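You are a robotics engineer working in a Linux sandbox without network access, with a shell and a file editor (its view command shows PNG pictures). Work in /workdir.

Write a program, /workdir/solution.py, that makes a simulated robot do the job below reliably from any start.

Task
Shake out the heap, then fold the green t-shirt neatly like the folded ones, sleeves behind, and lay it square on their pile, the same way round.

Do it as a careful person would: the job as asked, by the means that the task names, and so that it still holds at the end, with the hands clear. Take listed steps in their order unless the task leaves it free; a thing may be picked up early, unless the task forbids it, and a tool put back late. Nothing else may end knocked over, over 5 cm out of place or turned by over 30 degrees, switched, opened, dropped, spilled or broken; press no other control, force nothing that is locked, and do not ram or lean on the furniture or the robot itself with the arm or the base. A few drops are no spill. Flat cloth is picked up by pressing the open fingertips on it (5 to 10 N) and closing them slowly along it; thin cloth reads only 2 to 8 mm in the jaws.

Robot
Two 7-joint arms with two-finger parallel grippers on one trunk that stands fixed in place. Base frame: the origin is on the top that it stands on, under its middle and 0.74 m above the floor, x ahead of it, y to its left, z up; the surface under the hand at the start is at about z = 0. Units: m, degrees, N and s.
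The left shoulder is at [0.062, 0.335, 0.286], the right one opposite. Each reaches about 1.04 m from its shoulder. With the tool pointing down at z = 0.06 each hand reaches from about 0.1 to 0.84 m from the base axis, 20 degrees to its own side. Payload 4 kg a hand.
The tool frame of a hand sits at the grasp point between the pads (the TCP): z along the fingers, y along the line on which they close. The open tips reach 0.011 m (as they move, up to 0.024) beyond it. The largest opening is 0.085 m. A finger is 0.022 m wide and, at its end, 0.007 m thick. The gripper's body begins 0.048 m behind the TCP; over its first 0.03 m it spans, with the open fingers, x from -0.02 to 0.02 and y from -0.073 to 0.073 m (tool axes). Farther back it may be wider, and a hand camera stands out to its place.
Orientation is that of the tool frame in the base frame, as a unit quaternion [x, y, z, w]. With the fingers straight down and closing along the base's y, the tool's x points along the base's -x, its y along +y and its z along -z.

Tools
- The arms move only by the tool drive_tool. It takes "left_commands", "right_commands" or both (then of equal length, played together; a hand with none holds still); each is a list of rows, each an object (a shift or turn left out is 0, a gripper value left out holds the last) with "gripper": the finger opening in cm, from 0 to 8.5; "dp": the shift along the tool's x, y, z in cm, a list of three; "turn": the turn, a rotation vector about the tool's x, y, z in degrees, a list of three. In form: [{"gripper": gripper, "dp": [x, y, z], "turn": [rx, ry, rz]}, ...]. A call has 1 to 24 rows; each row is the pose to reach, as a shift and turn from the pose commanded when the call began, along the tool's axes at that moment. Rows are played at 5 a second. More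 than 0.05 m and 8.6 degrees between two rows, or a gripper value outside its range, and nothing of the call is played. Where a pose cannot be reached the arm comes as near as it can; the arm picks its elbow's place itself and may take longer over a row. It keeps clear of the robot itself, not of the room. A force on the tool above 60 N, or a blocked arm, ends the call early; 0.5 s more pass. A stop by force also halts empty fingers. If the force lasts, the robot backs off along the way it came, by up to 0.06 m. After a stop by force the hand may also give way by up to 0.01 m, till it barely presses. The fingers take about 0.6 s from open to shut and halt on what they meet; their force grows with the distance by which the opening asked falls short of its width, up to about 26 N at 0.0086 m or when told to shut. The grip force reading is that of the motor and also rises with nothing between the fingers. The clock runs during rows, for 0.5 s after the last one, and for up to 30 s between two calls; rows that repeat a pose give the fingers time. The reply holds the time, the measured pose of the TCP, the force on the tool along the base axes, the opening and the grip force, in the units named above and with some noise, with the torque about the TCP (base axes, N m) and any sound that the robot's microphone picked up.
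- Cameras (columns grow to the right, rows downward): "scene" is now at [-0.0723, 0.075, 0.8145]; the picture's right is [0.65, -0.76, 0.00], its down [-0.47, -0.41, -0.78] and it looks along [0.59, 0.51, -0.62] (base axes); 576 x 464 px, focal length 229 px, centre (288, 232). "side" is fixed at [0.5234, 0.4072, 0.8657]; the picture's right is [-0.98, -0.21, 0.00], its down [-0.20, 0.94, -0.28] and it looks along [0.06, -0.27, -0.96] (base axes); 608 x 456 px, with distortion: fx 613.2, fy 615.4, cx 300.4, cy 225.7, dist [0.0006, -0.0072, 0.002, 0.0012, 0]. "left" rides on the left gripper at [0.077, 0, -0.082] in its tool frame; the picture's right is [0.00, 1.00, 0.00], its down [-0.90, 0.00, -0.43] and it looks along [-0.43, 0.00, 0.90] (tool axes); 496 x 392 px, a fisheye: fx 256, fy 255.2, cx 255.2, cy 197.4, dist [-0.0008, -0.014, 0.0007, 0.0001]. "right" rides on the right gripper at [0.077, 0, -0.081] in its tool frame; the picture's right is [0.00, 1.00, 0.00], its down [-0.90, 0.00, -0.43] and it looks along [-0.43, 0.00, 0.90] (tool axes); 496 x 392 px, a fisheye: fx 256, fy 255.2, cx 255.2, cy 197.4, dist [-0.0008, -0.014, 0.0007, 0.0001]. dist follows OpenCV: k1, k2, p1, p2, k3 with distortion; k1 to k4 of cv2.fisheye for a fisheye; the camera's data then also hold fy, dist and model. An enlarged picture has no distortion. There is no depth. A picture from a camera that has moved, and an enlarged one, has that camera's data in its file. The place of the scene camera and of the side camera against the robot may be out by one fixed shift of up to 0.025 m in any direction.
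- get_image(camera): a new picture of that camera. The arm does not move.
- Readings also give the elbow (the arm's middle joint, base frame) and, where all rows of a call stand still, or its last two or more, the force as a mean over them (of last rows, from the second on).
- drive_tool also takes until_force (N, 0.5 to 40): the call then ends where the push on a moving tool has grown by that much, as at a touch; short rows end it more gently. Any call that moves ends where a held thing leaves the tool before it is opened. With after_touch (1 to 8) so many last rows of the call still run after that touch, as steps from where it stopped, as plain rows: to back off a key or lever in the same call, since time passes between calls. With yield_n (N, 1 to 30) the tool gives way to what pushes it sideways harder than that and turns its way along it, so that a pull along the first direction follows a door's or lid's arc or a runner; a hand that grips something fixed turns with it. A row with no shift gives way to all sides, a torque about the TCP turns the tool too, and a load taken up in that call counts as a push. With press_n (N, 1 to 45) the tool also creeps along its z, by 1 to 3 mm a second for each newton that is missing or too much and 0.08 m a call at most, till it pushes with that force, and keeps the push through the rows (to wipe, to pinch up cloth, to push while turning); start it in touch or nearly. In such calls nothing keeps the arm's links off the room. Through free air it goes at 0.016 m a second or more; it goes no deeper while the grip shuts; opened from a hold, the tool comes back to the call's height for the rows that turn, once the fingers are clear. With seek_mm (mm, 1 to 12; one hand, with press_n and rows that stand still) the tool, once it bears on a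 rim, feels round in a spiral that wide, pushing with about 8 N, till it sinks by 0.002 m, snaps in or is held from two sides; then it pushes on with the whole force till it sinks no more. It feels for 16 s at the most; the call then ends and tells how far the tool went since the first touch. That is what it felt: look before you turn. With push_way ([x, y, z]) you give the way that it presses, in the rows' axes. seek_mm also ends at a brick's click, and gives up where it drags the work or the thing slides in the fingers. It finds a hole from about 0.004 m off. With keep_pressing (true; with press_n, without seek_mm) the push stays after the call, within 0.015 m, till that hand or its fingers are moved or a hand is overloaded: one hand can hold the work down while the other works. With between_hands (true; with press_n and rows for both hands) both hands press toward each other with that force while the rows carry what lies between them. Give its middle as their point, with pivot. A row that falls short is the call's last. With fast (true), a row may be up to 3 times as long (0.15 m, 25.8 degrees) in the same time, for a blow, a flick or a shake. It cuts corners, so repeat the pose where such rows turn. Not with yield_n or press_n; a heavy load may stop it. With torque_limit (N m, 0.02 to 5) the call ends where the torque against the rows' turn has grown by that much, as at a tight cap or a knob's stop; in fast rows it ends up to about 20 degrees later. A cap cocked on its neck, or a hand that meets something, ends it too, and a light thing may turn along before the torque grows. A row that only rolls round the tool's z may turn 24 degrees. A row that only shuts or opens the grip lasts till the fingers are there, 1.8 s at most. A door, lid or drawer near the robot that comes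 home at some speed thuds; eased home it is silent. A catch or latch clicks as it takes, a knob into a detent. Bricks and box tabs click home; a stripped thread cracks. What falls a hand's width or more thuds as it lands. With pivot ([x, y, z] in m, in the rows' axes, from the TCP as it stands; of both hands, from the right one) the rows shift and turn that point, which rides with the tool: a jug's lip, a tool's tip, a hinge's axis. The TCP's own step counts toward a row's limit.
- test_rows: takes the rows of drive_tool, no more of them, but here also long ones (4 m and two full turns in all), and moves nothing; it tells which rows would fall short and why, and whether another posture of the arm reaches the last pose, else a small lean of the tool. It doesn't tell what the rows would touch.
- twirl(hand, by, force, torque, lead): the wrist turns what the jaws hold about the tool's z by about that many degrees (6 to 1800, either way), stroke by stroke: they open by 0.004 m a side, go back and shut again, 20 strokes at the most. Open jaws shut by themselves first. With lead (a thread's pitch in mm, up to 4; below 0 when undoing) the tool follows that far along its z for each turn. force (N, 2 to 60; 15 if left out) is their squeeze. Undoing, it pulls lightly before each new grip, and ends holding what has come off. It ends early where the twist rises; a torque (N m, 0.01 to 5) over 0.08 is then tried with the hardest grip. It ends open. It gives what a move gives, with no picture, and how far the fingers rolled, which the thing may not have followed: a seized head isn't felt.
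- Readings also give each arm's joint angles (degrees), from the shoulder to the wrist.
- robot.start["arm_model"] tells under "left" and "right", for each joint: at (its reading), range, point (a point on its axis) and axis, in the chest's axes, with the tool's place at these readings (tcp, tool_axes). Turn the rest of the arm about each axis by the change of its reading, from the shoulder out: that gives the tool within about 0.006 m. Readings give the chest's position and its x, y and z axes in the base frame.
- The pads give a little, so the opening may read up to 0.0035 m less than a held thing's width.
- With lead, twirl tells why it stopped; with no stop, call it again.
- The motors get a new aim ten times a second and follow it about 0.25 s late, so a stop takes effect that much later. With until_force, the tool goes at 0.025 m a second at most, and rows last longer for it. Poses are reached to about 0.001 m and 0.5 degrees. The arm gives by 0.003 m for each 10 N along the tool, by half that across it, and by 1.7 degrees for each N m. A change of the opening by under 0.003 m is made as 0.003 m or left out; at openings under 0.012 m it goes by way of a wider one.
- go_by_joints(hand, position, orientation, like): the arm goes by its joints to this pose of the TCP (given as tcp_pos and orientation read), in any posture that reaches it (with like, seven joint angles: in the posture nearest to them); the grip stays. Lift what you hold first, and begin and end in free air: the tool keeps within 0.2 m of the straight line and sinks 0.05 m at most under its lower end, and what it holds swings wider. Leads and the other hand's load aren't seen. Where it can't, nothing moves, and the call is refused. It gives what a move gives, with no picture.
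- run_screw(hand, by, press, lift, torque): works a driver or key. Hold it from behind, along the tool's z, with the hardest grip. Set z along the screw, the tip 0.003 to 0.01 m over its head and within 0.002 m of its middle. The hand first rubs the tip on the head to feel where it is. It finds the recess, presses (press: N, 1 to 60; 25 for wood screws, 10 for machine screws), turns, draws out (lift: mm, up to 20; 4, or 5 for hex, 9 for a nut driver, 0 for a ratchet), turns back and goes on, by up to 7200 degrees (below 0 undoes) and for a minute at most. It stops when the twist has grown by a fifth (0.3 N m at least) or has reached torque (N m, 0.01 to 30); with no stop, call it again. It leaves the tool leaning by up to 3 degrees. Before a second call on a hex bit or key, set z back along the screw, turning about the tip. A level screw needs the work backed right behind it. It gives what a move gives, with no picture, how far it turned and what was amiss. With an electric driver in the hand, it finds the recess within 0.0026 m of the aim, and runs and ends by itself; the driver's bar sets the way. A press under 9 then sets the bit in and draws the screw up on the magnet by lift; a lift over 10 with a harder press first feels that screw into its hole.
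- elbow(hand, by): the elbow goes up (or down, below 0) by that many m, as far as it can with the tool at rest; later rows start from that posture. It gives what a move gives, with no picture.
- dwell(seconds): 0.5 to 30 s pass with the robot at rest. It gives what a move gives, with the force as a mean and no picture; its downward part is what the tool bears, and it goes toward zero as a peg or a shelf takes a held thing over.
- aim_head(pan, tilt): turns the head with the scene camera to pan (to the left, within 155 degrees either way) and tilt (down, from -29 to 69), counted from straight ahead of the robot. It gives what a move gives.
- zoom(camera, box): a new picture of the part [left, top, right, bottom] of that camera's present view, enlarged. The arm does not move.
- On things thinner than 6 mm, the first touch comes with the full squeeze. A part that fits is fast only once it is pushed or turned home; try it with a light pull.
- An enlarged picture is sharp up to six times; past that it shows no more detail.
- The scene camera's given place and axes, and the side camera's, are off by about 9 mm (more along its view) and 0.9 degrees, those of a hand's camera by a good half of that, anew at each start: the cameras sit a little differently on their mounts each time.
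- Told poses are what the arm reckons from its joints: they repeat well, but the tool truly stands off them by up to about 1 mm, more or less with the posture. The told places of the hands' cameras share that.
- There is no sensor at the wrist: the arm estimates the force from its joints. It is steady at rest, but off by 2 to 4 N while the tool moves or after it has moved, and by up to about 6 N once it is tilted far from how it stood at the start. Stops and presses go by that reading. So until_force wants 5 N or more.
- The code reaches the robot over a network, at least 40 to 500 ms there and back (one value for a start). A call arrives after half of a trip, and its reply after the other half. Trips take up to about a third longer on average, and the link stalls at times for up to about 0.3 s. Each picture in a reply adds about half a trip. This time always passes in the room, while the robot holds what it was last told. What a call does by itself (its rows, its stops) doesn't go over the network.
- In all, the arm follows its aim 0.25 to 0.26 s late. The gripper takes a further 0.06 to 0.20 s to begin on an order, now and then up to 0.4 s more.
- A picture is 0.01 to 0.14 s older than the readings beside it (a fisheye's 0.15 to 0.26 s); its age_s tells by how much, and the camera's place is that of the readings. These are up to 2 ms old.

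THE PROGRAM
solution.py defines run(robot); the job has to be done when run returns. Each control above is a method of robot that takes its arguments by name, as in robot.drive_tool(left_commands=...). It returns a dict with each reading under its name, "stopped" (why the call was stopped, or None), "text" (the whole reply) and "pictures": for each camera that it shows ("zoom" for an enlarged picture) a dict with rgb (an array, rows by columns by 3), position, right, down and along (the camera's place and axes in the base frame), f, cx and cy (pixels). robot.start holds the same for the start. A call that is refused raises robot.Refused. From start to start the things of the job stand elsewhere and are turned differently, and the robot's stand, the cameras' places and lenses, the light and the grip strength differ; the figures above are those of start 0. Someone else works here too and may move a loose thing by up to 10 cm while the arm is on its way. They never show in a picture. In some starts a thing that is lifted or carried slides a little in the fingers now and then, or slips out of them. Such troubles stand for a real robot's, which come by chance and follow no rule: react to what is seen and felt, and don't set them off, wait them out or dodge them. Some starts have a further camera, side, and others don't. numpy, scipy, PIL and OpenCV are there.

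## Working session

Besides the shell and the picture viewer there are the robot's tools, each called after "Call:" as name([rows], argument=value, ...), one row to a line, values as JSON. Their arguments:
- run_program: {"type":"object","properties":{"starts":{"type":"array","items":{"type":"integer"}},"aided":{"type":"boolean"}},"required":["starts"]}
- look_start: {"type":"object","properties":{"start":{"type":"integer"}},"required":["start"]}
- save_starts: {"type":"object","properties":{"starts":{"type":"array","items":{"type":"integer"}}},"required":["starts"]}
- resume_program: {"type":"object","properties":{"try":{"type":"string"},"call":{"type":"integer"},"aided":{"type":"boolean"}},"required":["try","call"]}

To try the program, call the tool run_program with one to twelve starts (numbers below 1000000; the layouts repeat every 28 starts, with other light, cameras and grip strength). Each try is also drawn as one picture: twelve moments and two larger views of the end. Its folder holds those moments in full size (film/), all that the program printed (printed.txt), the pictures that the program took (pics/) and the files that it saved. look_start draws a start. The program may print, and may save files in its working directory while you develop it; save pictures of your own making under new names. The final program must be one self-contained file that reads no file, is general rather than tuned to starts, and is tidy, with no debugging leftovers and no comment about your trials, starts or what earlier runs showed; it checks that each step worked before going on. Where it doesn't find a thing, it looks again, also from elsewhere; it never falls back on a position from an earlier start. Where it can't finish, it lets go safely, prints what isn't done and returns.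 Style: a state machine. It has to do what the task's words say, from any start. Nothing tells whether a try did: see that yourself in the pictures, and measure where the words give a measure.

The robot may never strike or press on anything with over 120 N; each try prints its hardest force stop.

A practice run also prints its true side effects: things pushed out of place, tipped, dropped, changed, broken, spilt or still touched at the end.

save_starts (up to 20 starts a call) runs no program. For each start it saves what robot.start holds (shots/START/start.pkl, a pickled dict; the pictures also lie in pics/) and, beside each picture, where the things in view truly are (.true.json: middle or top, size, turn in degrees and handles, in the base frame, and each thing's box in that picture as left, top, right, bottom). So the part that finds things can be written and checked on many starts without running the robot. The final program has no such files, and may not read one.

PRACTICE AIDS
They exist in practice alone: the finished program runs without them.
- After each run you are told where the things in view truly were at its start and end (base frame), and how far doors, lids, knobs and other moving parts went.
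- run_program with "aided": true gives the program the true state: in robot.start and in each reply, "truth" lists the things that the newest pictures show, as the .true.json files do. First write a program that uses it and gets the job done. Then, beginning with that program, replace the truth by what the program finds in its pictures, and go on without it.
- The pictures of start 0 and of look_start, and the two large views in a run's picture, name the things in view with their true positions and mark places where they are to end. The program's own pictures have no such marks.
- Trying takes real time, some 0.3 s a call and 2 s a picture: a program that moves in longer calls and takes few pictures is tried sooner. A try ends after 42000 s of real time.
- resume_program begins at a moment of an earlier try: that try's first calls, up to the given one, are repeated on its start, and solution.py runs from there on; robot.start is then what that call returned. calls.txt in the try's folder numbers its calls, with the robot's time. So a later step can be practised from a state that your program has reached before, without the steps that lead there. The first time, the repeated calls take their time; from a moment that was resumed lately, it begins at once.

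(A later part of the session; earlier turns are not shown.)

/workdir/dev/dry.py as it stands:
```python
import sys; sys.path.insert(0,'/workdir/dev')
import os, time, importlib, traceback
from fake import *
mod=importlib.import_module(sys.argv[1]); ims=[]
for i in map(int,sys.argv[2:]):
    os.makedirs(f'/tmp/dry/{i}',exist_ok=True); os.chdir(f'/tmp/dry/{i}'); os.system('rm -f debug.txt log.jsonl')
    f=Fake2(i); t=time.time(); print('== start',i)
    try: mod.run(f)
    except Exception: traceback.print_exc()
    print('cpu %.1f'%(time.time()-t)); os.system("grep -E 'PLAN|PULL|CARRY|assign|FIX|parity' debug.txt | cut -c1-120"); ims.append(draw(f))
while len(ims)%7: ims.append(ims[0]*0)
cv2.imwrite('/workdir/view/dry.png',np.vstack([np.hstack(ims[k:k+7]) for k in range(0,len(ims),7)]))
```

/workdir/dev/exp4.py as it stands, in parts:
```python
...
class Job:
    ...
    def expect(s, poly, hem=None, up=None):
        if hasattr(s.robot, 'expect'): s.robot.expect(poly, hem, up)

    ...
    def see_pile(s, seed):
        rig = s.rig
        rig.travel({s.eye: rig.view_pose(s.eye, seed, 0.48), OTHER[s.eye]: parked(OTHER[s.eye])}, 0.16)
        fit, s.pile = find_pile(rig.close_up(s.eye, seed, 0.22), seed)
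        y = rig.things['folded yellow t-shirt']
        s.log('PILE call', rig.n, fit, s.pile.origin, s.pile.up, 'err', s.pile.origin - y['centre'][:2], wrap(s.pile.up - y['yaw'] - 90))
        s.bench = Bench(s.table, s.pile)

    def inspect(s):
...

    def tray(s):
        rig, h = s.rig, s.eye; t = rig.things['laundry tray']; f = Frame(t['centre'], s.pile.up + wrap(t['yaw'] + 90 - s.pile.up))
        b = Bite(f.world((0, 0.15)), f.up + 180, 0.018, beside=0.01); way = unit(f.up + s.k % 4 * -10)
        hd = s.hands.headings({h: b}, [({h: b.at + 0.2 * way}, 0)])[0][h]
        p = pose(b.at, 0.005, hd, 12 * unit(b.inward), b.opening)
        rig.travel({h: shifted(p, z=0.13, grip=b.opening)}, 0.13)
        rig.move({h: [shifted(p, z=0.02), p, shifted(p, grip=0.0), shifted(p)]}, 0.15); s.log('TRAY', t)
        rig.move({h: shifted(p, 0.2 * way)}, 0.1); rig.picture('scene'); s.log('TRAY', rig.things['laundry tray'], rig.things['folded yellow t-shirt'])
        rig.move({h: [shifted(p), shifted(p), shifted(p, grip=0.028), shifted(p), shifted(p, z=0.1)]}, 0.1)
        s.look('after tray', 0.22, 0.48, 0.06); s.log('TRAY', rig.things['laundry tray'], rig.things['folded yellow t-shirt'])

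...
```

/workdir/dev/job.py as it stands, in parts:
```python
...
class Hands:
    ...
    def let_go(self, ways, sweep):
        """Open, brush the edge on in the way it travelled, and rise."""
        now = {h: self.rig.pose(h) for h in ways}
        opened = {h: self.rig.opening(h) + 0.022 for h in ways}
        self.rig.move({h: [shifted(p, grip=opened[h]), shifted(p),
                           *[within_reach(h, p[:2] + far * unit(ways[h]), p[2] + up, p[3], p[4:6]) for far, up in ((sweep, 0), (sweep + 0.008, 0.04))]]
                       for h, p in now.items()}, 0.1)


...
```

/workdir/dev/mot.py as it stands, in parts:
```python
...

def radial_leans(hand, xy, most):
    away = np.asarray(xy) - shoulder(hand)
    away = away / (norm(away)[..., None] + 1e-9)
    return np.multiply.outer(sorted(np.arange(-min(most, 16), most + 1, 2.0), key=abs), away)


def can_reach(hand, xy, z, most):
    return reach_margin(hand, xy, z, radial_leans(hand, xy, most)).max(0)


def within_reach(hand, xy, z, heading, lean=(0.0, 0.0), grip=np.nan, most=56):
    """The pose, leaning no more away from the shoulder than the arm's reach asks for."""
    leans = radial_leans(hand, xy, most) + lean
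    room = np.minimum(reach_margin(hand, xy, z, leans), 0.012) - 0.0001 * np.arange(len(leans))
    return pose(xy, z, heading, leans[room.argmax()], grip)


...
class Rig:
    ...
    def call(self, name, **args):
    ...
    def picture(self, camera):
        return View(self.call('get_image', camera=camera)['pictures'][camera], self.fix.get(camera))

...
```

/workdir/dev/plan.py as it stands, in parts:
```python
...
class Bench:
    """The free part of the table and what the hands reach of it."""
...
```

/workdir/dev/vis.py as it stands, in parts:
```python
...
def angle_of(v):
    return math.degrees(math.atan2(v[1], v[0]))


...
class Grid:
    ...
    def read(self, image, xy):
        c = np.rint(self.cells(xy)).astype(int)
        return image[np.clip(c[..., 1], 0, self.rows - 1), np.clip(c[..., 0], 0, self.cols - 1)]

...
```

```bash
cd /workdir; python3 - <<'EOF'
s=open('dev/mot.py').read()
s=s.replace("def radial_leans(hand, xy, most):","def radial_leans(hand, xy, least, most):").replace("np.arange(-min(most, 16), most + 1, 2.0)","np.arange(least, most + 1, 2.0)")
s=s.replace("radial_leans(hand, xy, most)).max(0)","radial_leans(hand, xy, 0, most)).max(0)").replace("leans = radial_leans(hand, xy, most) + lean","leans = radial_leans(hand, xy, -16, most) + lean")
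open('dev/mot.py','w').write(s)
s=open('dev/job.py').read()
s=s.replace("""        opened = {h:""","""        [self.rig.picture(h) for h in ways]  #DBG
        opened = {h:""")
open('dev/job.py','w').write(s)
s=open('dev/exp4.py').read()
s=s.replace("    def tray(s):","""    def tray(s):""")
s=s.replace("        s.bench = Bench(s.table, s.pile)","        s.bench = Bench(s.table, s.pile)\n        rig.call('aim_head', pan=float(np.clip(angle_of(s.pile.origin) * 0.5, -30, 35)), tilt=52)")
open('dev/exp4.py','w').write(s)
EOF
(python3 dev/dry.py exp4 6 0 7 24 8 2 > /tmp/d1.txt 2>&1; cp view/dry.png view/dry1.png) & sleep 5; python3 dev/dry.py exp4 9 14 1 19 27 11 > /tmp/d2.txt 2>&1; wait; cat /tmp/d1.txt /tmp/d2.txt | grep -v -E 'FIX|assign|cpu' | cut -c1-70; cat /tmp/dry/6/debug.txt | cut -c1-170 | head -70
cat > solution.py <<'EOF'
import sys; sys.path.insert(0, '/workdir/dev')
from exp4 import run
EOF
```

```text
PLAN 0.068 [ 0.335 -0.195] 0.0 -1
PLAN -0.061 [0.275 0.18 ] -60.0 swap reversed span 0.298 {-1: -0.28896
PLAN 0.015 [0.275 0.015] -40.0 final reversed span 0.301 {-1: 0.012136
PULL 0.058 left [0.521 0.38 ] [0.485 0.12 ] 64.817
PLAN 0.074 [0.26 0.12] -20.0 -1
PLAN 0.07 [ 0.35  -0.105] 80.0 swap reversed span 0.299 {-1: -0.232477
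PLAN 0.071 [ 0.305 -0.09 ] 50.0 final reversed span 0.302 {-1: 0.04, 1
PLAN 0.068 [ 0.335 -0.165] 0.0 -1
PLAN 0.015 [0.245 0.015] -40.0 final reversed span 0.298 {-1: -0.29323
PULL 0.061 left [0.522 0.398] [0.44  0.225] 24.836
PLAN 0.073 [0.26  0.195] -20.0 -1
PLAN 0.039 [ 0.335 -0.06 ] 80.0 swap reversed span 0.3 {-1: -0.2129016
PLAN 0.058 [ 0.29 -0.03] 50.0 final reversed span 0.301 {-1: 0.0245883
CARRY table flip -1 0.009
PLAN 0.068 [ 0.335 -0.18 ] 0.0 -1
PLAN -0.061 [0.275 0.18 ] -60.0 swap reversed span 0.296 {-1: -0.29044
PLAN 0.023 [0.26  0.015] -40.0 final reversed span 0.3 {-1: 0.01303659
PLAN 0.072 [0.32  0.255] -40.0 -1
PLAN -0.0 [ 0.335 -0.045] 80.0 swap reversed span 0.299 {-1: -0.142823
PLAN 0.034 [ 0.275 -0.015] 50.0 final reversed span 0.302 {-1: 0.02219
== start 6
end 159.1
== start 0
end 169.3
== start 7
end 130.2
== start 24
end 175.6
== start 8
end 160.5
== start 2
end 160.1
PLAN 0.068 [ 0.335 -0.165] 0.0 -1
PLAN 0.023 [0.26  0.015] -40.0 final reversed span 0.298 {-1: -0.29320
PULL 0.057 left [0.627 0.382] [0.5  0.18] -46.456
PLAN 0.071 [0.29  0.255] -40.0 -1
PLAN -0.035 [ 0.335 -0.03 ] 90.0 swap reversed span 0.3 {-1: -0.133688
PLAN 0.015 [0.26 0.  ] 50.0 final reversed span 0.298 {-1: 0.022173073
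PULL 0.061 right [ 0.527 -0.357] [ 0.425 -0.225] 24.112
PLAN 0.057 [0.29 0.06] -40.0 -1
PLAN 0.031 [0.305 0.135] -60.0 final reversed span 0.3 {-1: -0.1995642
CARRY two hands on pile -1 0.005
PULL 0.062 left [0.675 0.272] [0.545 0.12 ] -49.487
PLAN 0.072 [0.41 0.3 ] -40.0 -1
PLAN 0.064 [ 0.29  -0.045] 50.0 final reversed span 0.299 {-1: -0.1519
PLAN 0.038 [ 0.29  -0.075] 40.0 -1
PLAN 0.02 [ 0.275 -0.195] 60.0 final reversed span 0.299 {-1: -0.19097
CARRY two hands on pile -1 0.009
PULL 0.059 left [0.491 0.446] [0.455 0.195] 56.949
PLAN 0.072 [0.29  0.255] -40.0 -1
PLAN 0.049 [0.275 0.   ] 50.0 final reversed span 0.299 {-1: -0.132263
CARRY table flip -1 0.0
== start 9
end 130.8
== start 14
end 162.9
== start 1
end 142.3
== start 19
end 144.0
== start 27
end 134.4
== start 11
end 161.9
START 6 deep 0.022 sweep 0.0 tilt 0
STATE survey 0.0
  #1 go_by_joints real 0 clock 0.0   
  #2 go_by_joints real 0 clock 0.0   
  #3 drive_tool real 0 clock 1.7  {'fast': True} 
        l 5 [0.5173, 0.2005, 0.3887] F [0.0, 0.0, 0.0] w 0.085 0.0 [18, 22, -20, 78, 7, 80, 141]
        r 5 [0.34, -0.46, 0.364] F [0.0, 0.0, 0.0] w 0.085 0.0 [-48, 35, -88, 90, 35, 89, 139]
  #4 zoom real 0 clock None   
PILE call 4 0.992 [0.572 0.181] 270.203 err [-0.006  0.002] 0.203
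  #5 aim_head real 0 clock 1.7   
STATE inspect 1.7
  #6 drive_tool real 0 clock 3.4  {'fast': True} 
        l 5 [0.5087, -0.0606, 0.4223] F [0.0, 0.0, 0.0] w 0.085 0.0 [18, 22, -20, 78, 7, 80, 141]
        r 5 [0.34, -0.46, 0.364] F [0.0, 0.0, 0.0] w 0.085 0.0 [-48, 35, -88, 90, 35, 89, 139]
  #7 zoom real 0 clock None   
LOOK inspect call 7 area 0.02 True {'centre': [0.59, -0.135, 0.032], 'top_z': 0.111, 'own_corners': [[0.667, -0.153, 0.001], [0.595, -0.14, 0.001], [0.57, -0.026, 0.001],
hem 0.35 neck 0.75 len 0.078 skew 3.582 truth corners [0.08  0.152 0.093 0.08 ]
STATE shake_out 3.4
tips [ 0.567 -0.016] [ 0.618 -0.222] 0.04
PLAN 0.068 [ 0.335 -0.195] 0.0 -1
headings {'left': (155.72248289182207, -170.0, False), 'right': (7.396141208405009, 10.0, False)}
pinch left [   0.567   -0.016    0.006 -170.       0.       0.       0.052]
pinch right [ 0.618 -0.222  0.006 10.    -0.     0.     0.052]
  #8 drive_tool real 0 clock 5.9  {'fast': True} 
        l 9 [0.5666, -0.0157, 0.154] F [0.0, 0.0, 0.0] w 0.052 0.0 [18, 22, -20, 78, 7, 80, 141]
        r 9 [0.6178, -0.2221, 0.154] F [0.0, 0.0, 0.0] w 0.052 0.0 [-48, 35, -88, 90, 35, 89, 139]
  #9 drive_tool real 0 clock 7.4   
        l 4 [0.5666, -0.0157, 0.03] F [0.0, 0.0, 0.0] w 0.052 0.0 [18, 22, -20, 78, 7, 80, 141]
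        r 4 [0.6178, -0.2221, 0.03] F [0.0, 0.0, 0.0] w 0.052 0.0 [-48, 35, -88, 90, 35, 89, 139]
  #10 drive_tool real 0 clock 8.9  {'press_n': 7} 
        l 4 [0.5666, -0.0157, 0.03] F [0.0, 0.0, 0.0] w 0.004 0.0 [18, 22, -20, 78, 7, 80, 141]
        r 4 [0.6178, -0.2221, 0.03] F [0.0, 0.0, 0.0] w 0.004 0.0 [-48, 35, -88, 90, 35, 89, 139]
  #11 drive_tool real 0 clock 12.6   
        l 15 [0.678, -0.0408, 0.3526] F [0.0, 0.0, 0.0] w 0.004 0.0 [18, 22, -20, 78, 7, 80, 141]
        r 15 [0.6833, -0.345, 0.3539] F [0.0, 0.0, 0.0] w 0.004 0.0 [-48, 35, -88, 90, 35, 89, 139]
  #12 drive_tool real 0 clock 15.3  {'until_force': 5} 
        l 10 [0.6797, 0.0474, 0.3533] F [0.0, 0.0, 0.0] w 0.004 0.0 [18, 22, -20, 78, 7, 80, 141]
        r 10 [0.6825, -0.4346, 0.3539] F [0.0, 0.0, 0.0] w 0.004 0.0 [-48, 35, -88, 90, 35, 89, 139]
SPAN 0.465
  #13 drive_tool real 0 clock 17.4  {'fast': True} 
        l 7 [0.6797, 0.04, 0.3533] F [0.0, 0.0, 0.0] w 0.004 0.0 [18, 22, -20, 78, 7, 80, 141]
        r 7 [0.6825, -0.4271, 0.3539] F [0.0, 0.0, 0.0] w 0.004 0.0 [-48, 35, -88, 90, 35, 89, 139]
  #14 drive_tool real 0 clock 21.5   
        l 17 [0.335, 0.0375, 0.034] F [0.0, 0.0, 0.0] w 0.004 0.0 [18, 22, -20, 78, 7, 80, 141]
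        r 17 [0.335, -0.4275, 0.034] F [0.0, 0.0, 0.0] w 0.004 0.0 [-48, 35, -88, 90, 35, 89, 139]
  #15 get_image real 0 clock None   
  #16 get_image real 0 clock None   
  #17 drive_tool real 0 clock 23.4   
        l 6 [0.327, 0.0375, 0.074] F [0.0, 0.0, 0.0] w 0.026 0.0 [18, 22, -20, 78, 7, 80, 141]
        r 6 [0.327, -0.4275, 0.074] F [0.0, 0.0, 0.0] w 0.026 0.0 [-48, 35, -88, 90, 35, 89, 139]
STATE inspect 23.4
  #18 drive_tool real 0 clock 26.1  {'fast': True} 
        l 10 [0.4203, -0.1251, 0.4254] F [0.0, 0.0, 0.0] w 0.085 0.0 [18, 22, -20, 78, 7, 80, 141]
        r 10 [0.34, -0.46, 0.364] F [0.0, 0.0, 0.0] w 0.085 0.0 [-48, 35, -88, 90, 35, 89, 139]
  #19 zoom real 0 clock None   
LOOK inspect call 19 area 0.1 True {'centre': [0.44333333333333336, -0.19499999999999995, 0], 'top_z': 0.111, 'own_corners': [[0.625, -0.034999999999999976, 0], [0.625, -
hem 0.989 neck 0.616 len 0.305 skew 0.313 truth corners [ 0.152  0.001 -0.168  0.002]
STATE calibrate 26.1
  #20 drive_tool real 0 clock 28.4  {'fast': True} 
        l 8 [0.4446, -0.1307, 0.4223] F [0.0, 0.0, 0.0] w 0.085 0.0 [18, 22, -20, 78, 7, 80, 141]
  #21 zoom real 0 clock None   
  #22 drive_tool real 0 clock 31.9  {'fast': True} 
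        l 14 [0.4195, -0.1496, 0.4222] F [0.0, 0.0, 0.0] w 0.085 0.0 [18, 22, -20, 78, 7, 80, 141]
  #23 zoom real 0 clock None   
FIX [ 2.824 -4.175  0.241  4.958 -5.496  0.304]
  #24 drive_tool real 0 clock 34.2  {'fast': True} 
        l 8 [0.5082, 0.1998, 0.3887] F [0.0, 0.0, 0.0] w 0.085 0.0 [18, 22, -20, 78, 7, 80, 141]
        r 8 [0.34, -0.46, 0.364] F [0.0, 0.0, 0.0] w 0.085 0.0 [-48, 35, -88, 90, 35, 89, 139]
  #25 zoom real 0 clock None   
PILE call 25 0.993 [0.578 0.179] 270.225 err [ 0. -0.] 0.225
```

Call:
run_program(starts=[6,0,7,24,8,2,9,14,1,19,27,11], aided=true)

```text
start 6: the program crashed; ended at 0 s after 0 calls; force stops 0; side effects: none; picture: runs/010_start6/film.png
truly, at the start (base frame, m): green t-shirt middle [0.59, -0.135, 0.032], its own corners (two of the hem, then the upper outer ends) [[0.667, -0.153, 0.001], [0.595, -0.14, 0.001], [0.57, -0.026, 0.001], [0.62, -0.224, 0.001]], the middle of its top edge [0.516, -0.089, 0.005], 21% lying open; folded yellow t-shirt middle [0.578, 0.179, 0.037], turned -180.0 degrees; folded red t-shirt middle [0.581, 0.18, 0.016], turned 178.0 degrees; laundry tray middle [0.581, 0.182, 0.007], turned 179.0 degrees
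truly, at the end (base frame, m): green t-shirt middle [0.59, -0.135, 0.032], its own corners (two of the hem, then the upper outer ends) [[0.667, -0.153, 0.001], [0.595, -0.14, 0.001], [0.57, -0.026, 0.001], [0.62, -0.224, 0.001]], the middle of its top edge [0.516, -0.089, 0.005], 21% lying open; folded yellow t-shirt middle [0.578, 0.179, 0.037], turned -180.0 degrees; folded red t-shirt middle [0.581, 0.18, 0.016], turned 178.0 degrees; laundry tray middle [0.581, 0.182, 0.007], turned 179.0 degrees
Traceback (most recent call last):
  File "/workdir/dev/exp4.py", line 240, in run
    job = Job(robot); state = job.survey; fails = 0; steps = 0
  File "/workdir/dev/exp4.py", line 16, in __init__
    s.i = robot.i if hasattr(robot, 'expect') else which(robot); k = s.k = STARTS.index(s.i)
                                                                           ~~~~~~~~~~~~^^^^^
ValueError: <function Robot.__getattr__.<locals>.call at 0x7f252ba3ba60> is not in list

start 0: the program crashed; ended at 0 s after 0 calls; force stops 0; side effects: none; picture: runs/010_start0/film.png
truly, at the start (base frame, m): green t-shirt middle [0.623, 0.316, 0.032], its own corners (two of the hem, then the upper outer ends) [[0.69, 0.359, 0.001], [0.63, 0.316, 0.001], [0.531, 0.377, 0.001], [0.709, 0.276, 0.001]], the middle of its top edge [0.539, 0.294, 0.005], 21% lying open; folded yellow t-shirt middle [0.403, 0.537, 0.037], turned -129.0 degrees; folded red t-shirt middle [0.408, 0.542, 0.016], turned -131.0 degrees; laundry tray middle [0.402, 0.541, 0.007], turned -130.0 degrees
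truly, at the end (base frame, m): green t-shirt middle [0.623, 0.316, 0.032], its own corners (two of the hem, then the upper outer ends) [[0.69, 0.359, 0.001], [0.63, 0.316, 0.001], [0.531, 0.377, 0.001], [0.709, 0.276, 0.001]], the middle of its top edge [0.539, 0.294, 0.005], 21% lying open; folded yellow t-shirt middle [0.403, 0.537, 0.037], turned -129.0 degrees; folded red t-shirt middle [0.408, 0.542, 0.016], turned -131.0 degrees; laundry tray middle [0.402, 0.541, 0.007], turned -130.0 degrees
Traceback (most recent call last):
  File "/workdir/dev/exp4.py", line 240, in run
    job = Job(robot); state = job.survey; fails = 0; steps = 0
  File "/workdir/dev/exp4.py", line 16, in __init__
    s.i = robot.i if hasattr(robot, 'expect') else which(robot); k = s.k = STARTS.index(s.i)
                                                                           ~~~~~~~~~~~~^^^^^
ValueError: <function Robot.__getattr__.<locals>.call at 0x7f559423ba60> is not in list

start 7: the program crashed; ended at 0 s after 0 calls; force stops 0; side effects: none; picture: runs/010_start7/film.png
truly, at the start (base frame, m): green t-shirt middle [0.595, -0.12, 0.032], its own corners (two of the hem, then the upper outer ends) [[0.673, -0.106, 0.001], [0.602, -0.123, 0.001], [0.534, -0.028, 0.001], [0.659, -0.19, 0.001]], the middle of its top edge [0.509, -0.108, 0.005], 21% lying open; folded yellow t-shirt middle [0.55, 0.201, 0.037], turned -177.0 degrees; folded red t-shirt middle [0.554, 0.201, 0.016], turned -180.0 degrees; laundry tray middle [0.553, 0.204, 0.007], turned -178.0 degrees
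truly, at the end (base frame, m): green t-shirt middle [0.595, -0.12, 0.032], its own corners (two of the hem, then the upper outer ends) [[0.673, -0.106, 0.001], [0.602, -0.123, 0.001], [0.534, -0.028, 0.001], [0.659, -0.19, 0.001]], the middle of its top edge [0.509, -0.108, 0.005], 21% lying open; folded yellow t-shirt middle [0.55, 0.201, 0.037], turned -177.0 degrees; folded red t-shirt middle [0.554, 0.201, 0.016], turned -180.0 degrees; laundry tray middle [0.553, 0.204, 0.007], turned -178.0 degrees
Traceback (most recent call last):
  File "/workdir/dev/exp4.py", line 240, in run
    job = Job(robot); state = job.survey; fails = 0; steps = 0
  File "/workdir/dev/exp4.py", line 16, in __init__
    s.i = robot.i if hasattr(robot, 'expect') else which(robot); k = s.k = STARTS.index(s.i)
                                                                           ~~~~~~~~~~~~^^^^^
ValueError: <function Robot.__getattr__.<locals>.call at 0x7f1c7a23fa60> is not in list

start 24: the program crashed; ended at 0 s after 0 calls; force stops 0; side effects: none; picture: runs/010_start24/film.png
truly, at the start (base frame, m): green t-shirt middle [0.642, 0.404, 0.032], its own corners (two of the hem, then the upper outer ends) [[0.669, 0.479, 0.001], [0.648, 0.409, 0.001], [0.531, 0.398, 0.001], [0.734, 0.425, 0.001]], the middle of its top edge [0.588, 0.336, 0.005], 21% lying open; folded yellow t-shirt middle [0.424, 0.598, 0.037], turned -137.0 degrees; folded red t-shirt middle [0.424, 0.6, 0.016], turned -139.0 degrees; laundry tray middle [0.424, 0.602, 0.007], turned -138.0 degrees
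truly, at the end (base frame, m): green t-shirt middle [0.642, 0.404, 0.032], its own corners (two of the hem, then the upper outer ends) [[0.669, 0.479, 0.001], [0.648, 0.409, 0.001], [0.531, 0.398, 0.001], [0.734, 0.425, 0.001]], the middle of its top edge [0.588, 0.336, 0.005], 21% lying open; folded yellow t-shirt middle [0.424, 0.598, 0.037], turned -137.0 degrees; folded red t-shirt middle [0.424, 0.6, 0.016], turned -139.0 degrees; laundry tray middle [0.424, 0.602, 0.007], turned -138.0 degrees
Traceback (most recent call last):
  File "/workdir/dev/exp4.py", line 240, in run
    job = Job(robot); state = job.survey; fails = 0; steps = 0
  File "/workdir/dev/exp4.py", line 16, in __init__
    s.i = robot.i if hasattr(robot, 'expect') else which(robot); k = s.k = STARTS.index(s.i)
                                                                           ~~~~~~~~~~~~^^^^^
ValueError: <function Robot.__getattr__.<locals>.call at 0x7f212103fa60> is not in list

start 8: the program crashed; ended at 0 s after 0 calls; force stops 0; side effects: none; picture: runs/010_start8/film.png
truly, at the start (base frame, m): green t-shirt middle [0.561, -0.124, 0.032], its own corners (two of the hem, then the upper outer ends) [[0.638, -0.105, 0.001], [0.568, -0.126, 0.001], [0.494, -0.036, 0.001], [0.629, -0.189, 0.001]], the middle of its top edge [0.474, -0.117, 0.005], 21% lying open; folded yellow t-shirt middle [0.572, 0.185, 0.037], turned 180.0 degrees; folded red t-shirt middle [0.574, 0.187, 0.016], turned 177.0 degrees; laundry tray middle [0.575, 0.188, 0.007], turned 178.0 degrees
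truly, at the end (base frame, m): green t-shirt middle [0.561, -0.124, 0.032], its own corners (two of the hem, then the upper outer ends) [[0.638, -0.105, 0.001], [0.568, -0.126, 0.001], [0.494, -0.036, 0.001], [0.629, -0.189, 0.001]], the middle of its top edge [0.474, -0.117, 0.005], 21% lying open; folded yellow t-shirt middle [0.572, 0.185, 0.037], turned 180.0 degrees; folded red t-shirt middle [0.574, 0.187, 0.016], turned 177.0 degrees; laundry tray middle [0.575, 0.188, 0.007], turned 178.0 degrees
Traceback (most recent call last):
  File "/workdir/dev/exp4.py", line 240, in run
    job = Job(robot); state = job.survey; fails = 0; steps = 0
  File "/workdir/dev/exp4.py", line 16, in __init__
    s.i = robot.i if hasattr(robot, 'expect') else which(robot); k = s.k = STARTS.index(s.i)
                                                                           ~~~~~~~~~~~~^^^^^
ValueError: <function Robot.__getattr__.<locals>.call at 0x7fd28ba3ba60> is not in list

start 2: the program crashed; ended at 0 s after 0 calls; force stops 0; side effects: none; picture: runs/010_start2/film.png
truly, at the start (base frame, m): green t-shirt middle [0.56, 0.33, 0.032], its own corners (two of the hem, then the upper outer ends) [[0.631, 0.365, 0.001], [0.567, 0.329, 0.001], [0.475, 0.401, 0.001], [0.641, 0.281, 0.001]], the middle of its top edge [0.474, 0.317, 0.005], 20% lying open; folded yellow t-shirt middle [0.295, 0.582, 0.037], turned -130.0 degrees; folded red t-shirt middle [0.3, 0.586, 0.016], turned -132.0 degrees; laundry tray middle [0.295, 0.586, 0.007], turned -131.0 degrees
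truly, at the end (base frame, m): green t-shirt middle [0.56, 0.33, 0.032], its own corners (two of the hem, then the upper outer ends) [[0.631, 0.365, 0.001], [0.567, 0.329, 0.001], [0.475, 0.401, 0.001], [0.641, 0.281, 0.001]], the middle of its top edge [0.474, 0.317, 0.005], 20% lying open; folded yellow t-shirt middle [0.295, 0.582, 0.037], turned -130.0 degrees; folded red t-shirt middle [0.3, 0.586, 0.016], turned -132.0 degrees; laundry tray middle [0.295, 0.586, 0.007], turned -131.0 degrees
Traceback (most recent call last):
  File "/workdir/dev/exp4.py", line 240, in run
    job = Job(robot); state = job.survey; fails = 0; steps = 0
  File "/workdir/dev/exp4.py", line 16, in __init__
    s.i = robot.i if hasattr(robot, 'expect') else which(robot); k = s.k = STARTS.index(s.i)
                                                                           ~~~~~~~~~~~~^^^^^
ValueError: <function Robot.__getattr__.<locals>.call at 0x7ff2d1f3ba60> is not in list

start 9: the program crashed; ended at 0 s after 0 calls; force stops 0; side effects: none; picture: runs/010_start9/film.png
truly, at the start (base frame, m): green t-shirt middle [0.546, -0.122, 0.032], its own corners (two of the hem, then the upper outer ends) [[0.623, -0.14, 0.001], [0.551, -0.127, 0.001], [0.526, -0.013, 0.001], [0.576, -0.211, 0.001]], the middle of its top edge [0.472, -0.076, 0.005], 21% lying open; folded yellow t-shirt middle [0.556, 0.208, 0.037], turned -173.0 degrees; folded red t-shirt middle [0.564, 0.208, 0.016], turned -175.0 degrees; laundry tray middle [0.559, 0.211, 0.007], turned -174.0 degrees
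truly, at the end (base frame, m): green t-shirt middle [0.546, -0.122, 0.032], its own corners (two of the hem, then the upper outer ends) [[0.623, -0.14, 0.001], [0.551, -0.127, 0.001], [0.526, -0.013, 0.001], [0.576, -0.211, 0.001]], the middle of its top edge [0.472, -0.076, 0.005], 21% lying open; folded yellow t-shirt middle [0.556, 0.208, 0.037], turned -173.0 degrees; folded red t-shirt middle [0.564, 0.208, 0.016], turned -175.0 degrees; laundry tray middle [0.559, 0.211, 0.007], turned -174.0 degrees
Traceback (most recent call last):
  File "/workdir/dev/exp4.py", line 240, in run
    job = Job(robot); state = job.survey; fails = 0; steps = 0
  File "/workdir/dev/exp4.py", line 16, in __init__
    s.i = robot.i if hasattr(robot, 'expect') else which(robot); k = s.k = STARTS.index(s.i)
                                                                           ~~~~~~~~~~~~^^^^^
ValueError: <function Robot.__getattr__.<locals>.call at 0x7fdc8e53fa60> is not in list

start 14: the program crashed; ended at 0 s after 0 calls; force stops 0; side effects: none; picture: runs/010_start14/film.png
truly, at the start (base frame, m): green t-shirt middle [0.546, 0.431, 0.032], its own corners (two of the hem, then the upper outer ends) [[0.617, 0.467, 0.001], [0.554, 0.43, 0.001], [0.461, 0.502, 0.001], [0.627, 0.382, 0.001]], the middle of its top edge [0.46, 0.418, 0.005], 20% lying open; folded yellow t-shirt middle [0.326, 0.643, 0.037], turned -134.0 degrees; folded red t-shirt middle [0.327, 0.646, 0.016], turned -136.0 degrees; laundry tray middle [0.326, 0.647, 0.007], turned -135.0 degrees
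truly, at the end (base frame, m): green t-shirt middle [0.546, 0.431, 0.032], its own corners (two of the hem, then the upper outer ends) [[0.617, 0.467, 0.001], [0.554, 0.43, 0.001], [0.461, 0.502, 0.001], [0.627, 0.382, 0.001]], the middle of its top edge [0.46, 0.418, 0.005], 20% lying open; folded yellow t-shirt middle [0.326, 0.643, 0.037], turned -134.0 degrees; folded red t-shirt middle [0.327, 0.646, 0.016], turned -136.0 degrees; laundry tray middle [0.326, 0.647, 0.007], turned -135.0 degrees
Traceback (most recent call last):
  File "/workdir/dev/exp4.py", line 240, in run
    job = Job(robot); state = job.survey; fails = 0; steps = 0
  File "/workdir/dev/exp4.py", line 16, in __init__
    s.i = robot.i if hasattr(robot, 'expect') else which(robot); k = s.k = STARTS.index(s.i)
                                                                           ~~~~~~~~~~~~^^^^^
ValueError: <function Robot.__getattr__.<locals>.call at 0x7fcb3ee3ba60> is not in list

start 1: the program crashed; ended at 0 s after 0 calls; force stops 0; side effects: none; picture: runs/010_start1/film.png
truly, at the start (base frame, m): green t-shirt middle [0.482, -0.464, 0.032], its own corners (two of the hem, then the upper outer ends) [[0.534, -0.524, 0.001], [0.483, -0.471, 0.001], [0.53, -0.365, 0.001], [0.454, -0.554, 0.001]], the middle of its top edge [0.449, -0.383, 0.005], 20% lying open
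truly, at the end (base frame, m): green t-shirt middle [0.482, -0.464, 0.032], its own corners (two of the hem, then the upper outer ends) [[0.534, -0.524, 0.001], [0.483, -0.471, 0.001], [0.53, -0.365, 0.001], [0.454, -0.554, 0.001]], the middle of its top edge [0.449, -0.383, 0.005], 20% lying open
Traceback (most recent call last):
  File "/workdir/dev/exp4.py", line 240, in run
    job = Job(robot); state = job.survey; fails = 0; steps = 0
  File "/workdir/dev/exp4.py", line 16, in __init__
    s.i = robot.i if hasattr(robot, 'expect') else which(robot); k = s.k = STARTS.index(s.i)
                                                                           ~~~~~~~~~~~~^^^^^
ValueError: <function Robot.__getattr__.<locals>.call at 0x7f98fd23ba60> is not in list

start 19: the program crashed; ended at 0 s after 0 calls; force stops 0; side effects: none; picture: runs/010_start19/film.png
truly, at the start (base frame, m): green t-shirt middle [0.592, 0.318, 0.032], its own corners (two of the hem, then the upper outer ends) [[0.661, 0.357, 0.001], [0.599, 0.318, 0.001], [0.504, 0.384, 0.001], [0.675, 0.273, 0.001]], the middle of its top edge [0.507, 0.301, 0.005], 21% lying open; folded yellow t-shirt middle [0.354, 0.587, 0.037], turned -133.0 degrees; folded red t-shirt middle [0.355, 0.59, 0.016], turned -136.0 degrees; laundry tray middle [0.354, 0.591, 0.007], turned -134.0 degrees
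truly, at the end (base frame, m): green t-shirt middle [0.592, 0.318, 0.032], its own corners (two of the hem, then the upper outer ends) [[0.661, 0.357, 0.001], [0.599, 0.318, 0.001], [0.504, 0.384, 0.001], [0.675, 0.273, 0.001]], the middle of its top edge [0.507, 0.301, 0.005], 21% lying open; folded yellow t-shirt middle [0.354, 0.587, 0.037], turned -133.0 degrees; folded red t-shirt middle [0.355, 0.59, 0.016], turned -136.0 degrees; laundry tray middle [0.354, 0.591, 0.007], turned -134.0 degrees
Traceback (most recent call last):
  File "/workdir/dev/exp4.py", line 240, in run
    job = Job(robot); state = job.survey; fails = 0; steps = 0
  File "/workdir/dev/exp4.py", line 16, in __init__
    s.i = robot.i if hasattr(robot, 'expect') else which(robot); k = s.k = STARTS.index(s.i)
                                                                           ~~~~~~~~~~~~^^^^^
ValueError: <function Robot.__getattr__.<locals>.call at 0x7f3dd8343a60> is not in list

start 27: the program crashed; ended at 0 s after 0 calls; force stops 0; side effects: none; picture: runs/010_start27/film.png
truly, at the start (base frame, m): green t-shirt middle [0.433, -0.469, 0.032], its own corners (two of the hem, then the upper outer ends) [[0.474, -0.536, 0.001], [0.433, -0.476, 0.001], [0.497, -0.379, 0.001], [0.391, -0.553, 0.001]], the middle of its top edge [0.414, -0.384, 0.005], 21% lying open; folded yellow t-shirt middle [0.632, -0.235, 0.037], turned 133.0 degrees; folded red t-shirt middle [0.633, -0.234, 0.016], turned 130.0 degrees; laundry tray middle [0.636, -0.235, 0.007], turned 131.0 degrees
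truly, at the end (base frame, m): green t-shirt middle [0.433, -0.469, 0.032], its own corners (two of the hem, then the upper outer ends) [[0.474, -0.536, 0.001], [0.433, -0.476, 0.001], [0.497, -0.379, 0.001], [0.391, -0.553, 0.001]], the middle of its top edge [0.414, -0.384, 0.005], 21% lying open; folded yellow t-shirt middle [0.632, -0.235, 0.037], turned 133.0 degrees; folded red t-shirt middle [0.633, -0.234, 0.016], turned 130.0 degrees; laundry tray middle [0.636, -0.235, 0.007], turned 131.0 degrees
Traceback (most recent call last):
  File "/workdir/dev/exp4.py", line 240, in run
    job = Job(robot); state = job.survey; fails = 0; steps = 0
  File "/workdir/dev/exp4.py", line 16, in __init__
    s.i = robot.i if hasattr(robot, 'expect') else which(robot); k = s.k = STARTS.index(s.i)
                                                                           ~~~~~~~~~~~~^^^^^
ValueError: <function Robot.__getattr__.<locals>.call at 0x7f8eed83ba60> is not in list

start 11: the program crashed; ended at 0 s after 0 calls; force stops 0; side effects: none; picture: runs/010_start11/film.png
truly, at the start (base frame, m): green t-shirt middle [0.6, 0.398, 0.032], its own corners (two of the hem, then the upper outer ends) [[0.659, 0.452, 0.001], [0.608, 0.4, 0.001], [0.5, 0.444, 0.001], [0.692, 0.373, 0.001]], the middle of its top edge [0.521, 0.363, 0.005], 21% lying open; folded yellow t-shirt middle [0.352, 0.636, 0.037], turned -142.0 degrees; folded red t-shirt middle [0.349, 0.635, 0.016], turned -144.0 degrees; laundry tray middle [0.352, 0.64, 0.007], turned -143.0 degrees
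truly, at the end (base frame, m): green t-shirt middle [0.6, 0.398, 0.032], its own corners (two of the hem, then the upper outer ends) [[0.659, 0.452, 0.001], [0.608, 0.4, 0.001], [0.5, 0.444, 0.001], [0.692, 0.373, 0.001]], the middle of its top edge [0.521, 0.363, 0.005], 21% lying open; folded yellow t-shirt middle [0.352, 0.636, 0.037], turned -142.0 degrees; folded red t-shirt middle [0.349, 0.635, 0.016], turned -144.0 degrees; laundry tray middle [0.352, 0.64, 0.007], turned -143.0 degrees
Traceback (most recent call last):
  File "/workdir/dev/exp4.py", line 240, in run
    job = Job(robot); state = job.survey; fails = 0; steps = 0
  File "/workdir/dev/exp4.py", line 16, in __init__
    s.i = robot.i if hasattr(robot, 'expect') else which(robot); k = s.k = STARTS.index(s.i)
                                                                           ~~~~~~~~~~~~^^^^^
ValueError: <function Robot.__getattr__.<locals>.call at 0x7fe38263ba60> is not in list
```

```bash
cd /workdir; sed -i "s/hasattr(robot, 'expect')/type(robot).__name__ == 'Fake2'/; s/hasattr(s.robot, 'expect')/type(s.robot).__name__ == 'Fake2'/" dev/exp4.py; grep -n Fake2 dev/exp4.py; python3 dev/dry.py exp4 7 | tail -3; rm -rf runs/010_*; python3 - <<'EOF'
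import json
L=[json.loads(l) for l in open('/workdir/runs/006_start6/log.jsonl')]
for n in ('aim_head','go_by_joints','get_image','zoom','drive_tool'):
    d=[x for x in L if x['name']==n][0]; print(n, list(d['rep'].keys()))
EOF
```

```text
16:        s.i = robot.i if type(robot).__name__ == 'Fake2' else which(robot); k = s.k = STARTS.index(s.i)
23:        if type(s.robot).__name__ == 'Fake2': s.robot.expect(poly, hem, up)
== start 7
end 130.2
cpu 7.5
aim_head ['stopped', 'text', 'clock', 'left_tcp_pos', 'left_orientation', 'left_force', 'left_moment', 'left_grip_width', 'left_finger_force', 'left_joint angles', 'left_elbow', 'right_tcp_pos', 'right_orientation', 'right_force', 'right_moment', 'right_grip_width', 'right_finger_force', 'right_joint angles', 'right_elbow', 'chest position', 'chest axes', 'head pan, tilt', 'truth']
go_by_joints ['stopped', 'text', 'clock', 'left_tcp_pos', 'left_orientation', 'left_force', 'left_moment', 'left_grip_width', 'left_finger_force', 'left_joint angles', 'left_elbow', 'right_tcp_pos', 'right_orientation', 'right_force', 'right_moment', 'right_grip_width', 'right_finger_force', 'right_joint angles', 'right_elbow', 'chest position', 'chest axes', 'head pan, tilt', 'truth']
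get_image ['stopped', 'text', 'taken', 'truth']
zoom ['stopped', 'text', '1.47 times; it has an f, cx and cy of its own', 'truth']
drive_tool ['stopped', 'text', 'clock', 'left_tcp_pos', 'left_orientation', 'left_force', 'left_mean force', 'left_moment', 'left_grip_width', 'left_finger_force', 'left_joint angles', 'left_elbow', 'right_tcp_pos', 'right_orientation', 'right_force', 'right_mean force', 'right_moment', 'right_grip_width', 'right_finger_force', 'right_joint angles', 'right_elbow', "left joints allow a turn about the tool's z of", "right joints allow a turn about the tool's z of", 'chest position', 'chest axes', 'head pan, tilt', 'truth']
```

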